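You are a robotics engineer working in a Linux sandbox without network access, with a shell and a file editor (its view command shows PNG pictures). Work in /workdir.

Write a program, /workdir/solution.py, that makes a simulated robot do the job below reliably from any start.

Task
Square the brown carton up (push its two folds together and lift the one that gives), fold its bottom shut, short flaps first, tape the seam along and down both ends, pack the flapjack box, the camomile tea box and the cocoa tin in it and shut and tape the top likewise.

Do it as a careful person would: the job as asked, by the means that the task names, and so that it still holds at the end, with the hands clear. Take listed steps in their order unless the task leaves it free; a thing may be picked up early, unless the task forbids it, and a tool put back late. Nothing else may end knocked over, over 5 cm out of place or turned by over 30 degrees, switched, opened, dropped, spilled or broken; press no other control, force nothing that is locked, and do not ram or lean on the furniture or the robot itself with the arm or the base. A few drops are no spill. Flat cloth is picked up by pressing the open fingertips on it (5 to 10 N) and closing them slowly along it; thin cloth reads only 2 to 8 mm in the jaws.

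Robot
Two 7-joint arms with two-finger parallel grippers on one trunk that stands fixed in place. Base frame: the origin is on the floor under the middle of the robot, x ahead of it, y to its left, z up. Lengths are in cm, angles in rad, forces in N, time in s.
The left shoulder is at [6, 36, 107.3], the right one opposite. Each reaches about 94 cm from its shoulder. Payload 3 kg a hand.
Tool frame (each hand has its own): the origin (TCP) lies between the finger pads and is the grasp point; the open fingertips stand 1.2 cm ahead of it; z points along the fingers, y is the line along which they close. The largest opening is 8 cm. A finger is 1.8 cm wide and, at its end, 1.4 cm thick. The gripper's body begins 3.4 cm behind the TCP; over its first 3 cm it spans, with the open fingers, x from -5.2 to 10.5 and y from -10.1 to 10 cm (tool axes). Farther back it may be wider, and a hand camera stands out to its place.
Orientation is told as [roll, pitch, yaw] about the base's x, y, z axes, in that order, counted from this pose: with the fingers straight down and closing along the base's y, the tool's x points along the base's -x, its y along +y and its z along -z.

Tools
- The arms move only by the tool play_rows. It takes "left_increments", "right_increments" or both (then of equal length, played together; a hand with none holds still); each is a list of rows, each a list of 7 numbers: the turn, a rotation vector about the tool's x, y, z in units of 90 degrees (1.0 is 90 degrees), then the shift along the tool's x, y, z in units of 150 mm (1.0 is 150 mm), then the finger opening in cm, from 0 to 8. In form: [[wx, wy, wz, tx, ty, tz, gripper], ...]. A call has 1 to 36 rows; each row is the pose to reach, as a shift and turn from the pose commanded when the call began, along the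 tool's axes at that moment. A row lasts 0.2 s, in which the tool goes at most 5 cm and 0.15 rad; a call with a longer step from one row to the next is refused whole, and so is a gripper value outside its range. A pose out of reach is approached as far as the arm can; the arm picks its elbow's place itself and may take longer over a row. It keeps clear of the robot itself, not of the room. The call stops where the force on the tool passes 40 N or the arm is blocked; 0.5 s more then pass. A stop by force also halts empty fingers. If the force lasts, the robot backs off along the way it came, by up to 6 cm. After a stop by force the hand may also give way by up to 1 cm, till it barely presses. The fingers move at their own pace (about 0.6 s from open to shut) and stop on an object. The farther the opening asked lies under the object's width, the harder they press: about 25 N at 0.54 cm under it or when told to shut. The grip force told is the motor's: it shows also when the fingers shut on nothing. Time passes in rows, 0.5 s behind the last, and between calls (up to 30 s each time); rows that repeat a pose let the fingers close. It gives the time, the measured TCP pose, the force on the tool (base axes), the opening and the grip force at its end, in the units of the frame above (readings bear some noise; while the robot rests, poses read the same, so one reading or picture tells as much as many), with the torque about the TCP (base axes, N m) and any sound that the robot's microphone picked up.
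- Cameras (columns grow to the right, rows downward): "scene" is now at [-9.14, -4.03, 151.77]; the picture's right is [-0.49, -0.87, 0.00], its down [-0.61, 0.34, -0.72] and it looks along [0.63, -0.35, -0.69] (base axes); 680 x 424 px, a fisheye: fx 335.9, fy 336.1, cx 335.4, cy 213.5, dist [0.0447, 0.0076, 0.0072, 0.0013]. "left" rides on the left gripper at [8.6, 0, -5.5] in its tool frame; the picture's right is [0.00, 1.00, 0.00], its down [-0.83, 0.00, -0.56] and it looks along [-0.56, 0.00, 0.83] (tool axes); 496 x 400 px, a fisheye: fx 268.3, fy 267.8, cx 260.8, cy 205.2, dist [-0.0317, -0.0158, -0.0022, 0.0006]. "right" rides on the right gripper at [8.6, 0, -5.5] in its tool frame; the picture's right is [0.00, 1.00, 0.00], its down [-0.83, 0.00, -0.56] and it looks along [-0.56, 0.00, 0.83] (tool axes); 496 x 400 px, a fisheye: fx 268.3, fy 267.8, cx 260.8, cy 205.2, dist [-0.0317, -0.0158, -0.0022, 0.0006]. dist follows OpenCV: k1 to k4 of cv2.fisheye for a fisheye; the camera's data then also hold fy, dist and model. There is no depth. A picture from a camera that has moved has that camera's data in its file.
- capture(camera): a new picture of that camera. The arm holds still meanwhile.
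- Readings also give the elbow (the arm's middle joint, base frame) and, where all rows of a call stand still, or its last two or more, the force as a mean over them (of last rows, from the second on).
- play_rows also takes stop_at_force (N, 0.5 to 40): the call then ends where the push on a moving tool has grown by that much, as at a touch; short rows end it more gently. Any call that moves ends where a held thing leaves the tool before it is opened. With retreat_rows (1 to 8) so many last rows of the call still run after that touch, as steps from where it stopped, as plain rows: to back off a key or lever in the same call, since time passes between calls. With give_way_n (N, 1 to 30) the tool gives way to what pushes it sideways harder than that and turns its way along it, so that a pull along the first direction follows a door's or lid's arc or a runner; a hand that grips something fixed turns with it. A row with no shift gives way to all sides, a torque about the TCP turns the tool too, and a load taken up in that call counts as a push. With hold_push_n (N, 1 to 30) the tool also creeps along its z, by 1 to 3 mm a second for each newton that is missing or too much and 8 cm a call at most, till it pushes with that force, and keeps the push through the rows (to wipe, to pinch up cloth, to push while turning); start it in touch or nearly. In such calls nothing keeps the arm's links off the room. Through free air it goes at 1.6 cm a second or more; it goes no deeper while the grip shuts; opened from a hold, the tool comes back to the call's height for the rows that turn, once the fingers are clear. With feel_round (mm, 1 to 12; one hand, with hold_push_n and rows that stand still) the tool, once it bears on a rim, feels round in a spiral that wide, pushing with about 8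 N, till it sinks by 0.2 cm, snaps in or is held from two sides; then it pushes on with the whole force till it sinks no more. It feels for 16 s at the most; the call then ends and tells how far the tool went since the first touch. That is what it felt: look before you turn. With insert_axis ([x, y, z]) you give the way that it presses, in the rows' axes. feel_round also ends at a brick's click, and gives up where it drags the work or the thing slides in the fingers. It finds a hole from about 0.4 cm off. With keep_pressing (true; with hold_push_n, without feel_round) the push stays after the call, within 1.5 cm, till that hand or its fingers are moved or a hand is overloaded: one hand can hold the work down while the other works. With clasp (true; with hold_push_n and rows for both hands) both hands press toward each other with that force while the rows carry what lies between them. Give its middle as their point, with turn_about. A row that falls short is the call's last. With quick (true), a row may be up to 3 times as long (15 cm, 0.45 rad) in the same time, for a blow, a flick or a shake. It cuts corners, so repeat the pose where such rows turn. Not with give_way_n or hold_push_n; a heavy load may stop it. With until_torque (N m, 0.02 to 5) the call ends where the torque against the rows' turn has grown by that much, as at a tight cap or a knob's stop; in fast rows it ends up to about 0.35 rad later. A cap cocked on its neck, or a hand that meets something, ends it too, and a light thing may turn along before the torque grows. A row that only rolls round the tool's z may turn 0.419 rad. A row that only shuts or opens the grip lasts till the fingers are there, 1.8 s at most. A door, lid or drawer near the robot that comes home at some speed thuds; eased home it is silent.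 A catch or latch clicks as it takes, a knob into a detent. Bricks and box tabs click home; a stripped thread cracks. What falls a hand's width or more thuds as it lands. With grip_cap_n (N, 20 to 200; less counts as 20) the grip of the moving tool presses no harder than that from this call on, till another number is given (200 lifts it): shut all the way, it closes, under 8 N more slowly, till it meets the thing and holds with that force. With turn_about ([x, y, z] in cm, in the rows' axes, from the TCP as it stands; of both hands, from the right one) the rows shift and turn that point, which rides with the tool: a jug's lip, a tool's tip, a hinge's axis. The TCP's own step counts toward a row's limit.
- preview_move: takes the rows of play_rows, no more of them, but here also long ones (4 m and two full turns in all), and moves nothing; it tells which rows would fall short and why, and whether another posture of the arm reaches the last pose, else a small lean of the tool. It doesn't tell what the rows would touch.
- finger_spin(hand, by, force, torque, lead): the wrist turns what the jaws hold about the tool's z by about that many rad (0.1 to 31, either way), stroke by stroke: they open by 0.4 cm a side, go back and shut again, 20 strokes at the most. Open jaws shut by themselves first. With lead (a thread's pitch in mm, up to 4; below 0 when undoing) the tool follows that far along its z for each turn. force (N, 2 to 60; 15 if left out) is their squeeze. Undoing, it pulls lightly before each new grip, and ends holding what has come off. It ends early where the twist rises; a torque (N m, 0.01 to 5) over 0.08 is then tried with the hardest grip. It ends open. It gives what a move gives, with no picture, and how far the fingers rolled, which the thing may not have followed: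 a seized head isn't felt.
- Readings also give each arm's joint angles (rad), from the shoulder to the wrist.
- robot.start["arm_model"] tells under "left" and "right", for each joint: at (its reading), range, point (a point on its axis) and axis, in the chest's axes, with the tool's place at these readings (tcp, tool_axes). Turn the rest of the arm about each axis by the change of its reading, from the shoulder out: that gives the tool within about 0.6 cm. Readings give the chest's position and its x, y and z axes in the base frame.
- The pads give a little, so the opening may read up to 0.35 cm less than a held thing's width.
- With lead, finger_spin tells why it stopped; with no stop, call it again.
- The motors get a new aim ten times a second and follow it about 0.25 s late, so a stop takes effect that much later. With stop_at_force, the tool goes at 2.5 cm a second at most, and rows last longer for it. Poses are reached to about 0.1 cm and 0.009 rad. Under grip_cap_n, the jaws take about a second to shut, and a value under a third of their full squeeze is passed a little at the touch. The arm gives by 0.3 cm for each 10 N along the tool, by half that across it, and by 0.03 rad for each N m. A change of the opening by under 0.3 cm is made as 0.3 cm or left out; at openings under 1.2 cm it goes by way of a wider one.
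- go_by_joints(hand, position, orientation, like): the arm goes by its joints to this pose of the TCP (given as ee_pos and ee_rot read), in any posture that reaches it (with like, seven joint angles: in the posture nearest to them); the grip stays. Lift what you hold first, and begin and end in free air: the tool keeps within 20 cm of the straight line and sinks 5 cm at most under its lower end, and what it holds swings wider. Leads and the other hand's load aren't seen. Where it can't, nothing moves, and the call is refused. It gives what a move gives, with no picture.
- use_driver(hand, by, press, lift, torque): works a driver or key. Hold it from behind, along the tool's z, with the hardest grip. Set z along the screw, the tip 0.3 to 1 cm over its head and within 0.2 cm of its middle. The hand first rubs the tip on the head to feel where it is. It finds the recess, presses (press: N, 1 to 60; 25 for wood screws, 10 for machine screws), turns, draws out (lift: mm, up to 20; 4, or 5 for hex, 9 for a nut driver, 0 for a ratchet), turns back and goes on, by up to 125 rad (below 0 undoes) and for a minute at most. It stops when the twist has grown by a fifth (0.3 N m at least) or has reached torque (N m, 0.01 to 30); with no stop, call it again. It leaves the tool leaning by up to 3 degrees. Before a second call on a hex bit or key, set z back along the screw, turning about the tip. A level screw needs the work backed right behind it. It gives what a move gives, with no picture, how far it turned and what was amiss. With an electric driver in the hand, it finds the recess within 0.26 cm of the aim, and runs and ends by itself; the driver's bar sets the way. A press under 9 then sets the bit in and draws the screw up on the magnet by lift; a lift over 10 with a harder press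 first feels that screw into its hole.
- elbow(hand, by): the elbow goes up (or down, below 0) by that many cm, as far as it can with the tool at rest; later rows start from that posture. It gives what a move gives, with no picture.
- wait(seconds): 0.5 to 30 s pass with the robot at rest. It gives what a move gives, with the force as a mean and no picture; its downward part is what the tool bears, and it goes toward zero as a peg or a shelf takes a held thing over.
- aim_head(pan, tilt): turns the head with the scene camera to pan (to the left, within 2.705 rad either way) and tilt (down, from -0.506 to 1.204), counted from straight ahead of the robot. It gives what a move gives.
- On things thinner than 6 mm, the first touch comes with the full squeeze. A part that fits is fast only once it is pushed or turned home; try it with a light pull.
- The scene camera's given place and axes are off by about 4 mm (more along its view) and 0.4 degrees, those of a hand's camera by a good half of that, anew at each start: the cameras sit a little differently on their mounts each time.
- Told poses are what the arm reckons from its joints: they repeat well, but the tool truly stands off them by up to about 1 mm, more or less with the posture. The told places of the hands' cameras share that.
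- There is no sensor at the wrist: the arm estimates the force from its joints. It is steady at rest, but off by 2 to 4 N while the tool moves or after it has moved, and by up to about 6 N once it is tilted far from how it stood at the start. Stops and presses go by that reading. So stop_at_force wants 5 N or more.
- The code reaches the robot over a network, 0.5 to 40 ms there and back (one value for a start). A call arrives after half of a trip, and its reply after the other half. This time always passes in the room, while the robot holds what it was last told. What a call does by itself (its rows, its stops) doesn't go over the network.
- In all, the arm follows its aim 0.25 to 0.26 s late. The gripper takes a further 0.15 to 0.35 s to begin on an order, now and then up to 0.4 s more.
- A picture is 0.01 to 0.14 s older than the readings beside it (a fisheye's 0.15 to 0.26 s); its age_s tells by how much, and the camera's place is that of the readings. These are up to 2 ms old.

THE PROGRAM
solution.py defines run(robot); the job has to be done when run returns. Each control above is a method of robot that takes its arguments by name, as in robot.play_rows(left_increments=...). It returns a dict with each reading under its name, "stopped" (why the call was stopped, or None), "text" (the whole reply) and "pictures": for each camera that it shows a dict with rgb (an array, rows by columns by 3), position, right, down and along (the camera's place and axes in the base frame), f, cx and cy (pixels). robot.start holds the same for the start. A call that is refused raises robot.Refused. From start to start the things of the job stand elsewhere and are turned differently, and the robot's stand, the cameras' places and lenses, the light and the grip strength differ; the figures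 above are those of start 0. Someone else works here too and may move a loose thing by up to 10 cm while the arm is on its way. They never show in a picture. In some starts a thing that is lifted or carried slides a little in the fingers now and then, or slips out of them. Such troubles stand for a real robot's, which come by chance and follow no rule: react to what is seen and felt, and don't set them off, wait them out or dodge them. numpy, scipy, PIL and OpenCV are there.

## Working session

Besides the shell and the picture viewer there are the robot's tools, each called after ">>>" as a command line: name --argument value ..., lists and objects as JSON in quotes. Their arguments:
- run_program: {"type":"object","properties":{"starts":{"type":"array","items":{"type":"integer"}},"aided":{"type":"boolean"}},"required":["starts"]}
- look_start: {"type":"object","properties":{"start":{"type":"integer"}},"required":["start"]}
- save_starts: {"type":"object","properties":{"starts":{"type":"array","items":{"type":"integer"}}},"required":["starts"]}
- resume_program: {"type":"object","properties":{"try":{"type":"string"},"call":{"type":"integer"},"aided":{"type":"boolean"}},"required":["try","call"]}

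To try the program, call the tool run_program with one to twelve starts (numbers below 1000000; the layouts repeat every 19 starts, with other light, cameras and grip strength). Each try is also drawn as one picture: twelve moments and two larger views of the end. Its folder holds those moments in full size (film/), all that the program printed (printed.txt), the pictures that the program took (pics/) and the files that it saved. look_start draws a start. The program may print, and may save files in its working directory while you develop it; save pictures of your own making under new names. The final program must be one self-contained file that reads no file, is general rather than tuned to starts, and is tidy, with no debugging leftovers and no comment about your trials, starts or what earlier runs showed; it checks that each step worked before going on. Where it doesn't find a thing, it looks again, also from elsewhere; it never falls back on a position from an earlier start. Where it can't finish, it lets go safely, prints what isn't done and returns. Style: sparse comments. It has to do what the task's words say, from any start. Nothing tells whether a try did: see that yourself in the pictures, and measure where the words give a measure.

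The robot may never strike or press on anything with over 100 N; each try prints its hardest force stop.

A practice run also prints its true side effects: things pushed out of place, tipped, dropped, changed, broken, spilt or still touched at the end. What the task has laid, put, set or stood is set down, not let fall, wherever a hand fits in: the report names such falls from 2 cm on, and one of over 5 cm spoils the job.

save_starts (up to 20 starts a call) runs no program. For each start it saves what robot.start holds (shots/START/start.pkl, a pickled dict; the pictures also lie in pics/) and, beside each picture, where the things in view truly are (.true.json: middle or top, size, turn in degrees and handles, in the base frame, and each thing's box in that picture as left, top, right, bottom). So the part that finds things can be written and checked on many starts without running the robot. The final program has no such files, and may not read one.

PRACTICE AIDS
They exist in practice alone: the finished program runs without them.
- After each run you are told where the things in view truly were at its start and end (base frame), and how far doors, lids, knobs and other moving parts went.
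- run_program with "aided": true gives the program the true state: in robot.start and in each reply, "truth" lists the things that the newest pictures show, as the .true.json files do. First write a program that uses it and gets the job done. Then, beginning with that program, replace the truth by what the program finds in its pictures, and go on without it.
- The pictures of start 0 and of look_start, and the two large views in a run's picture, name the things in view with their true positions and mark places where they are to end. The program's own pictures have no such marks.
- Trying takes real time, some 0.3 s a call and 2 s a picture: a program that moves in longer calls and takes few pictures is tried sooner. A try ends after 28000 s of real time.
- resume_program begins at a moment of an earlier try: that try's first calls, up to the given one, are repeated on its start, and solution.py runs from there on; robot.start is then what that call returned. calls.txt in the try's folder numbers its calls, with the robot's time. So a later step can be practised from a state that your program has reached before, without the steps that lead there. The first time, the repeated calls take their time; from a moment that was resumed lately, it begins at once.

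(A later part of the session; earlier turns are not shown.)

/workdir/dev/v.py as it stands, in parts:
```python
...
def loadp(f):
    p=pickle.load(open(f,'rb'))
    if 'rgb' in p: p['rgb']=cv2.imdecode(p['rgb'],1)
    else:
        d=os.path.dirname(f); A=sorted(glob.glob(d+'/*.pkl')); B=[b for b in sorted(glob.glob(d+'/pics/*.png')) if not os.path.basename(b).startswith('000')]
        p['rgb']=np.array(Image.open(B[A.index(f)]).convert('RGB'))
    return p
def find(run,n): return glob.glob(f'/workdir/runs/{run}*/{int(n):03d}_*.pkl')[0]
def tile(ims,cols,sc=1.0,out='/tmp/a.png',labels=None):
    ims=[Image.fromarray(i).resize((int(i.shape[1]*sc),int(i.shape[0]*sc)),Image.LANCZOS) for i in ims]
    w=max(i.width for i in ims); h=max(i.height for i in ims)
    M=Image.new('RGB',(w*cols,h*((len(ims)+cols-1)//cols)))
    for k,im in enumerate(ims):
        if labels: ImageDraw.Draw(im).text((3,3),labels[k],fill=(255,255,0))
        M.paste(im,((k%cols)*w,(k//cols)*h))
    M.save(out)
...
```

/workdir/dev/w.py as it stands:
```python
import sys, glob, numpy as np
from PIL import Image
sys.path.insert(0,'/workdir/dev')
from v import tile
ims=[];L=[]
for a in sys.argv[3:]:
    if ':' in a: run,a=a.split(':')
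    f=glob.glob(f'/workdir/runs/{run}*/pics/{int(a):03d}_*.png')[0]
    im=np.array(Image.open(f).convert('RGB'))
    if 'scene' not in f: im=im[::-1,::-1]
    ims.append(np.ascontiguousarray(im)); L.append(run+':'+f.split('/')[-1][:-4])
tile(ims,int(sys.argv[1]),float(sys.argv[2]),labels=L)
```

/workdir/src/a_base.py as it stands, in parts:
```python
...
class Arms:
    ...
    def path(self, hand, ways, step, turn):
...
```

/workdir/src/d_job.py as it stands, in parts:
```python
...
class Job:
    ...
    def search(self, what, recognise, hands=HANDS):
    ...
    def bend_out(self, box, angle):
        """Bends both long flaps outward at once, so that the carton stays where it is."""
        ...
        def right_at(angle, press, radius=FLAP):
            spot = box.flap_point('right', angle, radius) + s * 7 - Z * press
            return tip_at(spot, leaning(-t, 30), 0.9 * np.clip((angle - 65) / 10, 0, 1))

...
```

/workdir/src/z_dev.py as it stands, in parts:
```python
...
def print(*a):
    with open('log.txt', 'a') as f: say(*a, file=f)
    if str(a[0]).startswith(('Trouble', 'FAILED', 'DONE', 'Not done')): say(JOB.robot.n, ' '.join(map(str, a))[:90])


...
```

```bash
cd /workdir
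echo "### 67"; sed -n '/== 8 shut/,$p' runs/076_start67/log.txt | grep -v "^    [-0-9]\|^Trouble\|STOP" | cut -c1-260 | head -36; echo "### 68"; sed -n '/== 8 shut/,$p' runs/076_start68/log.txt | grep -v "^Trouble\|STOP"| cut -c1-260 | head -14; for s in 65 52 50 70; do echo "### $s"; grep -B2 -A3 "^  at " runs/076_start$s/log.txt | grep -v "^Trouble\|STOP" | cut -c1-260; done
```

```text
### 67
== 8 shut and tape the top 327
  331 carton 1.15 upright (62.4,-2.7) -29.5 sk87 r-4 l-6 f2 n-3  | true upright (62.1,-2.8) -29.0 sk87 r-7 l-8 n-0 f0 
  341 carton 1.16 upright (62.4,-2.6) -29.0 sk86 r-6 l-6 f62 n0  | true upright (62.2,-2.6) -28.0 sk87 r-7 l-8 n-0 f56 
  351 carton 1.15 upright (62.4,-2.9) -28.5 sk86 r-6 l-6 f63 n60  | true upright (62.3,-3.0) -28.0 sk87 r-7 l-8 n55 f56 
  371 carton 1.16 upright (62.7,-2.7) -29.2 sk87 r93 l92 f92 n84  | true upright (62.3,-2.9) -30.0 sk87 r90 l90 n90 f90 
  376 gun 1.06 (66.1,-44.2) -98.8   | true (66.4,-43.9) -100.0  
    grip right 2.21 23.0
  at 381 Trouble ['fetch_gun:1405', 'mv:1803', 'move:207', 'play:186', 'check_holds:204'] [-1.2  2.1  7.5] [ 3.2 -2.4 -2.3] 2.48 0.0 [55.8  0.7 87.2] [ 81.8 -24.2  98.4]
  391 carton 0.95 upright (62.8,-3.0) -29.1 sk86 r93 l93 f92 n82  | true upright (62.3,-2.9) -30.0 sk87 r90 l90 n90 f90 
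  394 gun 1.08 (75.9,-21.0) 164.2 TILT -90  | true (76.6,-19.7) 163.0 TILT 90 
  397 gun 1.09 (75.9,-20.9) 164.0 TILT -90  | true (76.6,-19.7) 163.0 TILT 90 
  at 400 Trouble ['fetch_gun:1402', 'take_gun:1366', 'bring_gun:1354', 'topple_gun:1301', 'mv:1803', 'move:207', 'play:188', 'require:25'] [-2.4  1.8  6.6] [ 3.2 -3.7  2.9] 2.48 0.89 [55.9  0.6 87.1] [ 70.3 -13.6  86.2]
  408 carton 0.93 upright (62.4,-3.1) -32.3 sk87 r92 l90 f88 n84  | true upright (62.3,-3.1) -31.0 sk87 r90 l90 n90 f90 
  411 gun 1.09 (75.9,-20.9) 164.4 TILT -90  | true (75.7,-22.6) 164.0 TILT 90 
  at 414 Trouble ['fetch_gun:1402', 'take_gun:1366', 'bring_gun:1354', 'topple_gun:1301', 'mv:1803', 'move:207', 'play:188', 'require:25'] [-2.6  0.5  5.6] [2.2 0.4 3.1] 2.48 0.03 [56.   0.6 87.1] [ 70.2 -13.6  86.3]
  423 carton 0.98 upright (62.7,-3.3) -31.6 sk86 r93 l93 f92 n90  | true upright (62.3,-3.1) -31.0 sk87 r90 l90 n90 f90 
  426 gun 1.09 (75.9,-21.0) 164.4 TILT -90  | true (75.7,-22.6) 164.0 TILT 90 
  at 428 Trouble ['fetch_gun:1402', 'take_gun:1366', 'bring_gun:1354', 'topple_gun:1300', 'poke:1280', 'travel:239', 'play:188', 'require:25'] [-0.9  0.7  6.3] [-1.7 -1.6  7.6] 2.48 0.03 [56.1  0.6 87.1] [ 70.4 -13.7  86.1]
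  436 carton 1.00 upright (62.7,-3.3) -32.1 sk86 r93 l93 f92 n92  | true upright (62.3,-3.2) -31.0 sk87 r90 l90 n90 f90 
  439 gun 1.08 (75.9,-21.0) 164.7 TILT -90  | true (75.7,-22.6) 164.0 TILT 90 
  at 442 Trouble ['fetch_gun:1402', 'take_gun:1366', 'bring_gun:1354', 'topple_gun:1301', 'mv:1803', 'move:207', 'play:188', 'require:25'] [-0.9  0.4  6. ] [2.8 0.6 4.6] 2.48 0.0 [56.1  0.5 87. ] [ 70.2 -13.7  86.3]
  451 carton 0.99 upright (62.8,-3.4) -31.8 sk86 r93 l93 f92 n90  | true upright (62.4,-3.2) -31.0 sk87 r90 l90 n90 f90 
  454 gun 1.08 (75.9,-21.0) 164.9 TILT -90  | true (75.7,-22.6) 164.0 TILT 90 
  at 457 Trouble ['fetch_gun:1402', 'take_gun:1366', 'bring_gun:1354', 'topple_gun:1301', 'mv:1803', 'move:207', 'play:188', 'require:25'] [-3.1  1.   7.3] [ 0.8 -0.6  2. ] 2.51 0.26 [56.1  0.5 87.1] [ 70.1 -13.7  86.3]
  at 462 Trouble ['attempt:1657', '<lambda>:1669', 'seal:1491', 'fetch_gun:1411'] [ 2.7 -2.8 22.1] [ 0.4 -0.8  0. ] 2.48 1.75 [55.8  0.7 86. ] [ 70.1 -13.7  91.3]
  472 carton 1.13 upright (61.9,-2.7) -32.5 sk87 r46 l46 f93 n90  | true upright (61.7,-2.7) -32.0 sk87 r44 l44 n89 f89 3s
  487 carton 0.97 upright (62.1,-2.4) -38.4 sk87 r88 l88 f88 n84  | true upright (61.8,-2.3) -36.0 sk87 r90 l90 n90 f90 
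  490 gun 1.08 (76.2,-21.0) 165.1 TILT -90  | true (76.9,-19.8) 164.0 TILT 90 
  499 gun 0.67 None  | true (75.1,-23.5) -176.0 TILT 90 
  502 gun 0.84 (74.6,-24.9) -174.4 TILT -90  | true (75.1,-23.5) -176.0 TILT 90 
  511 gun 0.79 (78.7,-36.1) -143.5 TILT 180  | true (78.7,-35.8) -142.0 TILT 180 
  522 gun 0.67 (76.8,-41.0) -144.2 TILT 180  | true (76.8,-40.9) -143.0 TILT 180 
    grip right 2.21 23.1
  533 gun 0.56 (65.9,-44.3) -101.6 TILT 180  | true (65.8,-44.1) -100.0 TILT 180 
    grip right 2.21 18.4
  546 gun 1.08 (65.6,-44.9) -100.8   | true (65.8,-44.7) -101.0  
### 68
== 8 shut and tape the top 361
  365 carton 1.05 upright (62.2,-3.1) -30.7 sk86 r-6 l-6 f0 n0  | true upright (61.9,-3.0) -30.0 sk87 r-7 l-8 n-0 f0 
  375 carton 1.02 upright (62.2,-2.8) -30.4 sk87 r-6 l-4 f57 n4  | true upright (62.0,-2.8) -29.0 sk87 r-7 l-8 n-0 f56 
  385 carton 1.08 upright (61.9,-2.8) -30.0 sk86 r-6 l-4 f58 n56  | true upright (61.6,-2.9) -28.0 sk87 r-7 l-8 n55 f56 3s
  405 carton 1.19 upright (62.2,-1.6) -34.2 sk88 r93 l90 f92 n82  | true upright (62.1,-2.1) -34.0 sk88 r90 l90 n90 f90 
  410 gun 0.96 (65.8,-44.6) -99.2   | true (66.3,-43.6) -100.0  
    grip right 2.2 23.6
    14.0,-4.5,-65 d0.05,-0.24 F2,-3 T-0.14 w2.20 L17 
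    feel 11.60 gives 0.32
    11.6,-4.5,-65 d0.30,0.03 F10,-6 T-0.62 w2.20 L21 
    11.6,-3.6,-68 d0.29,-0.05 F9,-4 T-0.33 w2.20 L22 
    11.6,-2.4,-72 d0.30,-0.04 F10,-4 T-0.44 w2.20 L22 
    11.6,-1.0,-77 d0.30,-0.04 F11,-6 T-0.55 w2.20 L22 
    11.6,-0.1,-80 d0.12,0.40 F5,-2 T0.19 w2.20 L22 
### 65
  20 item 0.89 coco (68.0,6.5) 0 h5.6  | true coco (67.7,6.4) -36 h5.6 
    grip left 0.0 0.1
  at 23 Trouble ['clear_table:999', 'park:962', 'take:930', 'gr:1818', 'grip:254', 'require:25'] [-0.2  1.   0.8] [ 0.9 -0.1 -0.3] 0.0 8.0 [68.   6.5 78.1] [ 56. -42. 108.]
  30 item 0.57 coco (61.2,14.3) 0 h5.6  | true coco (61.3,14.0) -36 h5.6 
  33 item 0.93 coco (61.5,14.1) 0 h5.6  | true coco (61.3,14.0) -36 h5.6 
--
  133 carton 1.21 bottom up (62.1,-1.7) -31.0 sk89 r-2 l-2 f57 n88  | true bottom up (62.1,-1.9) -31.0 sk87 r-1 l-1 n96 f54 3s
  at 149 Trouble ['attempt:1657', '<lambda>:1666', 'seal:1490', 'hold_shut:1469', 'fold_long_flaps:1241', 'mv:1803', 'move:207', 'play:188'] [-1.9  3.1  6.1] [0.3 2.3 2.9] 2.5 0.0 [55.5  2.1 95.9] [67.1 -6.8 94.3]
  159 carton 1.18 bottom up (63.2,-2.3) -35.1 sk88 r54 l44 f92 n92  | true bottom up (63.2,-2.5) -34.0 sk87 r52 l43 n89 f89 3s
  174 carton 1.20 bottom up (63.0,-2.0) -39.2 sk87 r93 l93 f93 n81  | true bottom up (63.4,-2.4) -39.0 sk88 r90 l90 n90 f90 
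### 52
  49 flat_carton 1.28 lying (65.8,-10.4) -93.3 sk2   | true lying (66.1,-10.6) -94.0 sk2  
  at 61 Trouble ['attempt:1657', 'square_up:1127', 'push_folds:1066', 'both:210', 'play:188', 'require:25'] [2.3 1.5 3.6] [-1.7 -1.8 -1.4] 3.95 4.0 [66.7  2.5 76.7] [ 65.3 -22.6  90.4]
  71 carton 1.27 lying (66.3,-7.7) -93.8 sk36   | true lying (66.3,-7.7) -93.0 sk37  5s
  at 82 Trouble ['attempt:1657', 'square_up:1128', 'fold_first_flap:1075', 'require:25'] [ 2.  -0.4  2.8] [-1.9  1.6 -1.1] 5.94 4.0 [66.8 -0.7 90. ] [ 65.5 -19.6  89.3]
  90 carton 1.33 lying (67.0,1.3) -93.5 sk37   | true lying (67.0,1.4) -94.0 sk37  5s
  111 carton 1.21 lying (68.2,2.8) -84.9 sk88   | true lying (68.3,3.0) -85.0 sk87  5s
### 50
== 1 clear the table 5
  9 item 0.61 flap (79.1,17.5) 79 h4.2  | true flap (79.1,17.5) 79 h4.2 
  at 11 Trouble ['clear_table:999', 'park:962', 'take:929', 'approach:222', 'require:25'] [0.6 0.1 2. ] [-1.1 -1.4  1.3] 7.2 8.0 [79.2 17.5 79.4] [ 56.  -41.9 108. ]
  18 item 0.72 flap (73.0,21.5) 80 h4.2  | true flap (73.3,21.8) 80 h4.2 
  21 item 0.63 flap (73.5,21.9) 79 h4.2  | true flap (73.3,21.8) 80 h4.2 
--
  61 flat_carton 1.32 lying (63.2,-11.8) -71.6 sk2   | true lying (63.4,-11.4) -72.0 sk2  
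  68 flat_carton 1.32 lying (66.0,-10.2) -93.1 sk2   | true lying (66.4,-9.8) -93.0 sk2  
  at 83 Trouble ['attempt:1657', 'square_up:1128', 'fold_first_flap:1075', 'require:25'] [1.  0.  1.7] [-1.6 -0.3  0.5] 5.98 4.0 [66.4 -3.2 90. ] [ 65.4 -22.1  89.3]
  92 carton 1.16 lying (66.2,-11.5) -93.1 sk0   | true lying (66.3,-11.4) -93.0 sk2  5s
  117 carton 1.06 lying (67.4,-10.2) -88.2 sk86   | true lying (67.5,-10.2) -88.0 sk86  5s
### 70
    -12.3,-1.1,2 d0.01,0.01 F2,-6 T0.05 w2.19 L4 
    -13.9,-1.1,82 d-0.03,-0.17 F1,-6 T0.74 w2.21 L4 
  at 208 Trouble ['attempt:1657', '<lambda>:1666', 'seal:1491', 'run_tape:1457', 'feel:1427', 'require:25'] [-2.5  0.6  4.4] [ 2.1  1.8 -6.5] 4.0 2.21 [67.9  3.3 93.4] [40.8 13.9 97.9]
  221 carton 1.22 bottom up (67.0,6.2) -34.1 sk88 r50 l56 f93 n88  | true bottom up (67.0,6.3) -34.0 sk87 r47 l53 n89 f89 4s
  237 carton 1.20 bottom up (66.9,6.4) -39.1 sk88 r93 l93 f92 n84  | true bottom up (67.2,6.3) -38.0 sk87 r90 l90 n90 f90 
--
    grip left 5.07 16.6
  at 361 Trouble ['pack:1604', 'put_in:1573', 'play:186', 'check_holds:204'] [ 0.1  0.6 -1.7] [ 2.6  1.4 -0.3] 4.29 7.98 [73.  17.5 93.7] [ 56. -42. 108.]
  368 packed -1.00 None  
  371 item -1.00 None  | true camo (78.4,12.4) 38 h5.2 
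--
    grip left 4.67 20.8
  at 397 Trouble ['pack:1604', 'put_in:1573', 'play:186', 'check_holds:204'] [-0.3 -0.1 -1.6] [ 1.5  2.3 -0.8] 3.7 7.98 [72.9 20.1 88.9] [ 56.1 -42.  107.9]
  404 packed -1.00 None  
  407 item -1.00 None  | true camo (69.2,23.1) 78 h5.2 
```

```bash
cd /workdir && echo "### 68"; sed -n '/== 8 shut/,$p' runs/076_start68/log.txt | grep -v "^Trouble\|STOP"| cut -c1-260 | sed -n '15,42p'; echo "### 70"; sed -n '/== 3 shut/,$p' runs/076_start70/log.txt | sed -n '8,32p' | cut -c1-200; echo; echo "top feel: wall, levels"; for f in runs/073_start*/log.txt runs/076_start*/log.txt; do awk '/^    14.0,/{printf "\n%s ", FILENAME; n=1} /feel/{printf "%s/%s ", $(NF-2), $NF} /^    [-0-9.]+,2.0,2 /{printf "| "} /^    3.0,/{printf "%s %s |", $2, $3}' $f; done | sed 's/runs\///; s/_start/:/; s/\/log.txt//' | grep -v '^$' | cut -c1-120
```

```text
### 68
    10.8,1.1,0 d-0.05,0.15 F3,-4 T-0.05 w2.20 L22 
    10.2,2.0,2 d-0.03,0.17 F4,-6 T0.03 w2.20 L21 
    feel 0.19 gives 0.31
    3.0,0.2,2 d0.19,0.26 F4,3 T0.03 w2.20 L18 
    -4.0,0.2,2 d0.17,0.26 F4,5 T0.09 w2.20 L24 
    -10.5,0.2,2 d0.16,0.28 F5,6 T0.16 w2.20 L24 
    -12.3,0.3,2 d0.12,-0.20 F3,-4 T-0.04 w2.20 L24 
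    -13.9,-1.1,82 d0.05,-0.12 F4,-5 T0.14 w2.23 L25 
    feel 11.52 gives 0.29
    -11.5,-4.8,82 d-0.33,-0.06 F-3,-5 T0.39 w2.23 L30 
    -11.5,-4.8,60 d-0.11,-0.04 F1,-5 T0.58 w2.26 L30 
    -11.5,-4.8,45 d-0.11,-0.00 F2,-4 T0.55 w2.26 L30 
    -11.5,-4.8,38 d-0.34,-0.03 F-1,-4 T0.62 w2.29 L30 
    -11.5,-4.8,32 d-0.36,-0.05 F-0,-6 T0.60 w2.32 L31 
    -11.5,-4.8,26 d-0.56,-0.01 F-1,-2 T0.84 w2.32 L30 
    -13.5,-4.8,36 d-0.07,-0.06 F3,-4 T0.17 w2.26 L30 
  at 453 Trouble ['attempt:1657', '<lambda>:1669', 'seal:1492', 'lay_gun_down:1390', 'mv:1803', 'move:207', 'play:188', 'require:25'] [-1.9 -1.1  2.4] [ 2.1 -0.7 -0.3] 4.0 3.22 [65.1  7.9 94.6] [ 66.  -44.2  86.3]
  463 gun 0.84 (75.8,-49.0) 165.7 TILT 90  | true (75.9,-50.2) 165.0 TILT 90 
  466 gun 0.89 (76.1,-48.8) 163.1 TILT -90  | true (75.9,-50.2) 165.0 TILT 90 
  473 gun 1.15 (79.9,-37.7) 166.0   | true (79.7,-37.8) 165.0  
  483 gun 1.05 (68.4,-42.6) 141.8   | true (68.7,-43.3) 141.0  
    grip right 2.2 23.7
  494 gun 0.97 (65.9,-44.4) -100.0   | true (66.4,-43.6) -100.0  
  499 carton 0.57 None  | true upright (70.9,-17.6) 41.0 sk87 r44 l42 n88 f89 3s
  at 502 TypeError ['attempt:1657', '<lambda>:1669', 'seal:1487', 'see_carton:869', 'search:861', '<lambda>:870', 'g:1784'] [-1.   1.   1.5] [0.9 0.9 0.4] 8.0 8.0 [ 55.1  15.8 108.6] [ 58. -42. 113.]
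  509 carton 0.57 None  | true upright (70.9,-17.6) 41.0 sk87 r44 l42 n88 f89 3s
  at 512 TypeError ['attempt:1657', '<lambda>:1669', 'seal:1487', 'see_carton:869', 'search:861', '<lambda>:870', 'g:1784'] [-0.1  0.3  0. ] [-0.1  0.7  0.9] 8.0 8.0 [ 55.1  15.8 108.6] [ 58.  -42.  113.1]
  519 carton 0.55 None  | true upright (70.9,-17.6) 41.0 sk87 r44 l42 n88 f89 
### 70
  161 gun 1.25 (75.1,-73.0) -5.6   | true (75.0,-73.2) -6.0  
    grip right 2.19 43.0
  172 gun 1.11 (66.3,-44.0) -99.2   | true (66.3,-44.0) -100.0  
    grip right 2.19 43.1
    14.0,-5.0,-70 d-0.07,-0.01 F3,-2 T-0.13 w2.19 L22 
    feel 12.26 gives -0.04
    feel 11.91 gives -0.05
    feel 11.56 gives -0.05
    feel 11.21 gives -0.03
    feel 10.86 gives 0.03
    feel 10.51 gives 0.05
    10.3,-5.0,-70 d0.06,-0.37 F5,-7 T-1.08 w2.21 L26 
    10.3,-3.5,-74 d-0.03,-0.34 F4,-6 T-1.15 w2.21 L26 
    10.3,-2.0,-78 d-0.07,-0.24 F2,-7 T-1.07 w2.21 L26 
    10.3,-0.1,-82 d-0.08,-0.40 F2,-8 T-1.12 w2.21 L26 
    9.4,1.1,0 d0.23,0.35 F3,-6 T-0.17 w2.21 L26 
    8.8,2.0,2 d0.25,0.43 F3,-4 T-0.19 w2.21 L26 
    feel -0.42 gives 0.08
    feel -0.77 gives 0.10
    feel -1.12 gives 0.14
    3.0,-1.3,2 d1.01,-0.06 F8,-2 T-1.00 w2.21 L26 
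    -4.0,-1.3,2 d0.81,-0.06 F8,-2 T-1.06 w2.19 L15 
    -10.5,-1.3,2 d-0.11,0.00 F2,-5 T0.08 w2.21 L4 
    -12.3,-1.1,2 d0.01,0.01 F2,-6 T0.05 w2.19 L4 
    -13.9,-1.1,82 d-0.03,-0.17 F1,-6 T0.74 w2.21 L4 

top feel: wall, levels
073:38 12.06/0.27 | 0.99/0.33 d0.05,0.33 F4,6 |12.21/0.30 
073:38 11.95/0.27 | 0.87/0.34 d0.20,0.31 F5,7 |12.29/0.30 
073:39 12.49/0.26 | 0.79/0.34 d0.08,0.32 F0,7 |11.82/0.33 
073:39 12.72/0.29 | 0.93/0.33 d0.04,0.36 F0,6 |12.10/0.29 
073:40 12.44/0.20 | 1.05/0.32 d0.06,0.38 F0,6 |12.19/0.30 
073:40 12.25/0.29 | 0.89/0.34 d0.14,0.33 F-0,5 |12.39/0.27 
073:41 12.14/0.27 | 0.91/0.33 d0.13,0.39 F7,6 |12.09/0.25 
073:41 12.84/0.29 | 1.33/0.31 d-0.12,0.52 F5,4 |12.88/0.32 
073:42 12.80/0.31 | 1.01/0.35 d-0.08,0.35 F3,4 |11.96/0.29 
073:42 12.66/0.32 | 0.96/0.34 d0.03,0.36 F4,4 |12.04/0.24 
073:43 12.49/0.29 | 1.01/0.32 d-0.02,0.37 F6,3 |12.22/0.29 
073:43 12.21/0.31 | 0.87/0.35 d0.15,0.34 F7,6 |12.31/0.28 
073:44 12.40/0.31 | 0.74/0.34 d0.08,0.35 F2,6 |11.72/0.32 
073:44 12.37/0.28 | 0.75/0.35 d0.05,0.36 F1,6 |11.95/0.28 
073:45 12.46/0.30 | 1.27/0.35 d-0.13,0.48 F3,5 |12.66/0.24 
073:45 12.42/0.30 | 1.34/0.34 d-0.07,0.36 F-1,4 |12.68/0.30 
073:46 12.39/0.27 | 1.00/0.34 d0.10,0.28 F-0,6 |11.99/0.30 
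073:46 12.47/0.31 | 0.91/0.34 d0.12,0.35 F-0,7 |12.18/0.31 
073:47 12.02/0.30 | 0.74/0.34 d-0.01,0.33 F2,-1 |12.03/0.28 
073:47 12.08/0.29 | 0.65/0.33 d0.11,0.33 F3,0 |12.06/0.26 
073:48 12.32/0.31 | 1.07/0.33 d0.07,0.31 F6,7 |12.16/0.32 
073:48 12.48/0.27 | 1.08/0.34 d0.07,0.31 F5,10 |12.44/0.31 
073:49 11.74/0.26 | 0.57/0.34 d0.09,0.33 F4,4 |12.13/0.32 
073:49 11.85/0.32 | 0.49/0.34 d0.05,0.31 F3,4 |11.80/0.11 [36.9/91.3] 
073:49 11.69/0.26 | 0.49/0.30 d0.02,0.34 F4,5 |12.07/0.33 
076:50 12.01/0.30 | 0.76/0.35 d0.15,0.29 F-2,6 |12.08/0.28 
076:50 11.85/0.31 | 0.71/0.33 d0.03,0.34 F-3,4 |12.70/0.25 
076:52 13.16/0.02 12.81/0.00 12.46/0.12 12.11/0.41 | 0.69/0.32 d-0.08,0.31 F1,2 |11.75/0.31 
076:52 12.24/0.30 | 0.68/0.34 d0.09,0.30 F2,1 |11.96/0.29 
076:65 12.25/0.35 | 0.27/0.35 d0.12,0.29 F1,2 |11.24/0.30 
076:65 12.13/0.30 | 0.35/0.34 d0.08,0.28 F1,-0 |11.55/0.30 
076:66 12.31/0.36 | 0.91/0.18 0.56/0.15 0.21/0.27 d1.57,0.35 F10,2 |[40.8/97.9] 
076:66 14.05/0.38 | 59.6/110.6] 
076:67 11.72/0.28 | 0.58/0.34 d-0.01,0.34 F3,1 |12.00/0.29 
076:67 12.07/0.27 | 0.73/0.35 d0.06,0.29 F5,2 |12.24/0.32 
076:68 11.84/0.28 | 0.19/0.34 d-0.04,0.31 F5,4 |11.26/0.28 
076:68 11.60/0.32 | 0.19/0.31 d0.19,0.26 F4,3 |11.52/0.29 
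076:69 11.36/0.23 | 0.55/0.35 d0.04,0.26 F2,-1 |12.04/0.28 
076:69 11.30/0.30 | 0.37/0.33 d0.01,0.31 F3,1 |12.06/0.26 
076:70 12.26/-0.04 11.91/-0.05 11.56/-0.05 11.21/-0.03 10.86/0.03 10.51/0.05 | -0.42/0.08 -0.77/0.10 -1.12/0.14 d1.01,-0
076:70 12.66/0.30 | 0.98/0.35 d-0.15,0.35 F3,2 |12.19/0.30 
076:70 12.39/0.28 | 0.86/0.35 d-0.26,0.35 F3,0 |12.43/0.33 
076:71 12.17/0.30 | 0.86/0.33 d0.22,0.32 F3,7 |12.12/0.26 
076:72 12.22/0.29 | 0.84/0.33 d0.06,0.32 F1,4 |11.95/0.31 
076:72 12.16/0.29 | 0.71/0.33 d0.15,0.32 F2,3 |12.11/0.29 
076:73 12.13/0.32 | 0.87/0.32 d-0.08,0.44 F-2,6 |12.37/0.30 
```

```bash
cd /workdir
sed -n '1236p;1241p;1390p' runs/076_start53/solution.py; ls runs/076_start53/pics | grep png | tail -22 | head -10 | tr '\n' ' '; ls runs/076_start68/pics | grep scene.png| tr '\n' ' '; ls runs/076_start70/pics | grep scene.png| tr '\n' ' ';ls runs/076_start53/pics | grep scene.png| tr '\n' ' '; ls runs/076_start66/pics | grep scene.png| tr '\n' ' '
```

```text
        A.move('right', *[right_at(max(a, box.flaps['right']), 0.3) for a in (54, 65)], step=0.6)
        A.move('left', self.seam_hold(box, 1.15), step=0.3)
        A.move('right', *ways[1:], step=2, turn=0.1)
201_left.png 202_right.png 209_left.png 210_right.png 213_left.png 214_scene.png 219_left.png 220_right.png 223_left.png 224_scene.png 000_scene.png 255_scene.png 508_scene.png 558_scene.png 568_scene.png 578_scene.png 588_scene.png 598_scene.png 000_scene.png 249_scene.png 412_scene.png 449_scene.png 000_scene.png 183_scene.png 214_scene.png 224_scene.png 234_scene.png 244_scene.png 254_scene.png 000_scene.png 043_scene.png 253_scene.png 302_scene.png 318_scene.png 328_scene.png 338_scene.png 347_scene.png 
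```

```bash
cd /workdir && python dev/w.py 4 0.62 076_start53:174 175 183 201 209 076_start70:249 076_start66:253 076_start68:508 >/dev/null; ls runs/076_start53/pics | grep png | tr '\n' ' ' | cut -c150-
```

```text
102_left.png 103_right.png 119_left.png 120_right.png 123_left.png 124_right.png 136_left.png 137_right.png 146_left.png 147_right.png 158_left.png 159_right.png 170_left.png 171_right.png 183_scene.png 189_left.png 190_right.png 201_left.png 202_right.png 209_left.png 210_right.png 213_left.png 214_scene.png 219_left.png 220_right.png 223_left.png 224_scene.png 229_left.png 230_right.png 233_left.png 234_scene.png 239_left.png 240_right.png 243_left.png 244_scene.png 249_left.png 250_right.png 253_left.png 254_scene.png Traceback (most recent call last):
  File "/workdir/dev/w.py", line 8, in <module>
    f=glob.glob(f'/workdir/runs/{run}*/pics/{int(a):03d}_*.png')[0]
      ~~~~~~~~~~~~~~~~~~~~~~~~~~~~~~~~~~~~~~~~~~~~~~~~~~~~~~~~~~^^^
IndexError: list index out of range
```

View /tmp/a.png

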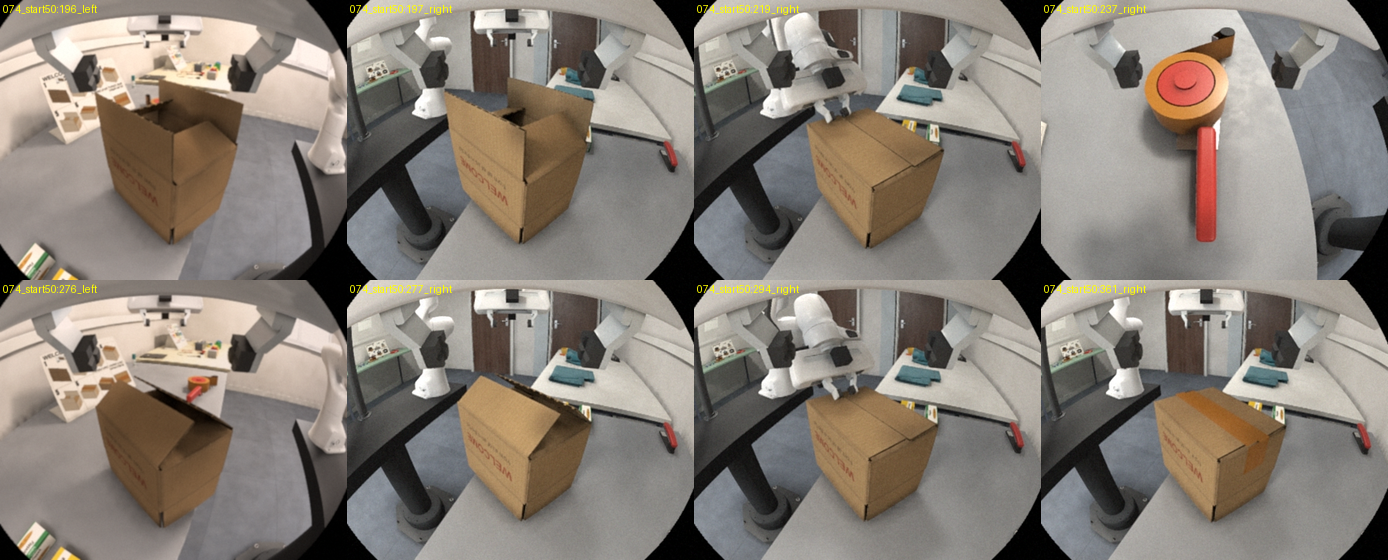

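```bash
cd /workdir && rm -f /tmp/a.png; python dev/w.py 3 0.72 076_start53:170 183 201 214 076_start70:249 076_start68:508
```

```text
(no output)
```

View /tmp/a.png

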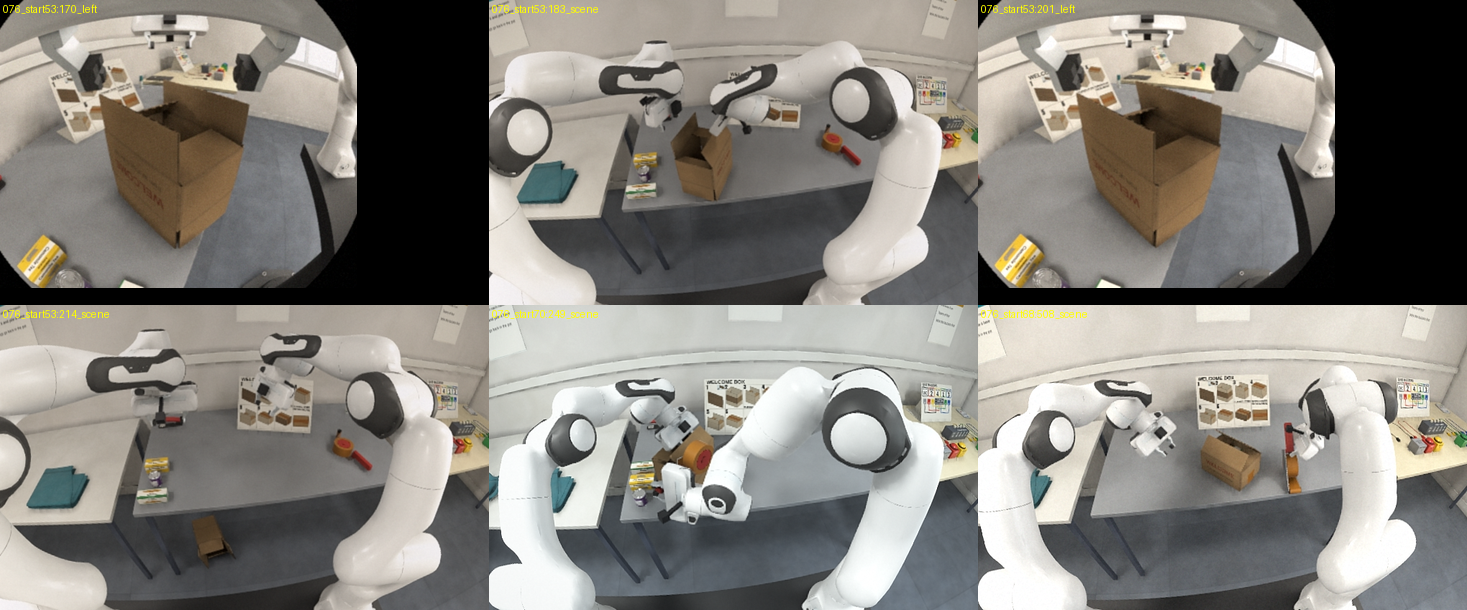

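```bash
cd /workdir
sed -n '/== 3 shut/,/== 4/p' runs/076_start68/log.txt | grep -v "^Trouble\|STOP"| cut -c1-200 | sed -n '12,52p'; echo; python - <<'E'
import glob,re
for f in sorted(glob.glob('runs/0[67]*/log.txt')):
    L=[l for l in open(f) if ' carton ' in l and '| true' in l and 'sk' in l]
    for a,b in zip(L,L[1:]):
        m=re.search(r'(bottom up|upright).* r(-?\d+) l(-?\d+) f',a.split('|')[0])
        if m and (11 if m[1]=='bottom up' else 4)<max(int(m[2]),int(m[3]))<25 and int(b.split()[0])-int(a.split()[0])<9 and int(b.split()[0])-int(a.split()[0])>5:
            print(f[5:-8],a.split('|')[1].strip()[5:70],'->',b.split('|')[1].strip()[5:70])
E
```

```text
  174 gun 0.93 (66.0,-43.8) -99.5   | true (66.4,-42.9) -100.0  
    grip right 2.2 23.6
    14.0,-5.0,-70 d-0.12,-0.33 F3,-5 T-0.26 w2.20 L27 
    feel 11.84 gives 0.28
    11.8,-5.0,-70 d0.31,-0.05 F9,-5 T-0.24 w2.20 L30 
    11.8,-3.5,-74 d0.31,-0.23 F9,-5 T-0.29 w2.20 L31 r
    11.8,-2.0,-78 d0.27,-0.08 F9,-5 T-0.33 w2.20 L31 
    11.8,-0.1,-82 d0.25,-0.14 F9,-6 T-0.50 w2.20 L32 r
    11.0,1.1,0 d0.02,-0.00 F4,-4 T0.05 w2.20 L30 
    10.4,2.0,2 d-0.14,0.11 F3,-5 T0.03 w2.20 L31 
    feel 0.19 gives 0.34
    3.0,0.2,2 d-0.04,0.31 F5,4 T0.10 w2.20 L28 rr
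    -4.0,0.2,2 d-0.02,0.29 F5,3 T0.13 w2.20 L22 rr
    -10.5,0.2,2 d-0.04,0.29 F5,5 T0.12 w2.20 L22 r
    -12.3,0.4,2 d0.00,-0.02 F4,-5 T0.09 w2.20 L22 
    -13.9,-1.1,82 d-0.10,-0.17 F4,-5 T0.23 w2.20 L23 
    feel 11.26 gives 0.28
    -11.2,-4.8,82 d-0.36,-0.07 F-4,-3 T0.53 w2.20 L26 r
    -11.2,-4.8,60 d-0.09,-0.02 F2,-4 T0.41 w2.26 L26 
    -11.2,-4.8,45 d-0.12,0.04 F1,-6 T0.55 w2.26 L25 
    -11.2,-4.8,38 d-0.36,-0.02 F-2,-3 T0.64 w2.26 L26 S
    -13.2,-4.8,36 d-0.01,0.08 F3,-4 T0.06 w2.23 L26 
  at 213 Trouble ['attempt:1657', '<lambda>:1666', 'seal:1492', 'lay_gun_down:1389', 'mv:1803', 'move:207', 'play:186', 'check_holds:204'] [-1.6  0.2  2.4] [ 3.  -2.1 -0.6] 4.0 0.0 [ 66.8   7.2 102.2]
  222 gun 1.34 (81.4,-29.9) 140.8   | true (81.3,-30.2) 140.0  
  225 gun 1.31 (81.4,-29.9) 141.1   | true (81.3,-30.2) 140.0  
  235 gun 1.05 (68.7,-41.9) 114.6   | true (68.8,-42.6) 114.0  
    grip right 2.2 24.0
  246 gun 1.00 (66.4,-43.9) -108.0   | true (66.4,-43.4) -110.0  
    grip right 2.2 24.2
  257 gun 0.97 (65.8,-44.6) -99.3   | true (66.3,-43.6) -100.0  
  262 carton 1.17 bottom up (64.7,-2.1) -29.1 sk88 r90 l90 f90 n90 TAPED  | true bottom up (64.5,-2.1) -28.0 sk87 r90 l90 n90 f90 3s
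  262 untaped 1.17 0  
  262 untaped 1.17 0  
  262 untaped 1.17 0  
== 4 turn the carton over 262

064_start1 upright (62.1,-3.0) -28.0 sk87 r0 l1 n-0 f0 -> upright (62.0,-3.2) -29.0 sk87 r-58 l-56 n-0 f0
068_start7 upright (62.0,-2.9) -28.0 sk87 r-0 l-0 n0 f0 4s -> upright (62.0,-2.6) -28.0 sk87 r-61 l-58 n0 f0 4s
070_start22 upright (62.0,-3.0) -28.0 sk87 r0 l1 n-0 f0 3s -> upright (61.8,-3.5) -28.0 sk87 r-58 l-57 n-0 f0 3s
070_start28 upright (61.8,-2.9) -28.0 sk87 r-1 l1 n1 f0 4s -> upright (61.7,-2.8) -29.0 sk87 r-58 l-56 n1 f0 3s
076_start53 bottom up (62.4,-3.2) -28.0 sk87 r12 l-1 n96 f67 3s -> upright (81.3,0.3) -78.0 sk87 r90 l90 n90 f90 3s
```

```bash
cd /workdir && python - <<'E'
import sys; sys.path.insert(0,'dev')
from v import *
ims=[];L=[]
for run,n in (('076_start68',174),('076_start68',257),('076_start68',410),('076_start68',494),('076_start70',172)):
    p=loadp(find(run,n)); im=p['rgb'][::-1,::-1][10:200,120:310]; ims.append(np.ascontiguousarray(im)); L.append(f'{run}:{n}')
p=loadp(find('076_start68',405)); ims.append(np.ascontiguousarray(p['rgb'][::-1,::-1][100:290,130:320])); L.append('405')
tile(ims,3,2.4,labels=L)
E
```

```text
(no output)
```

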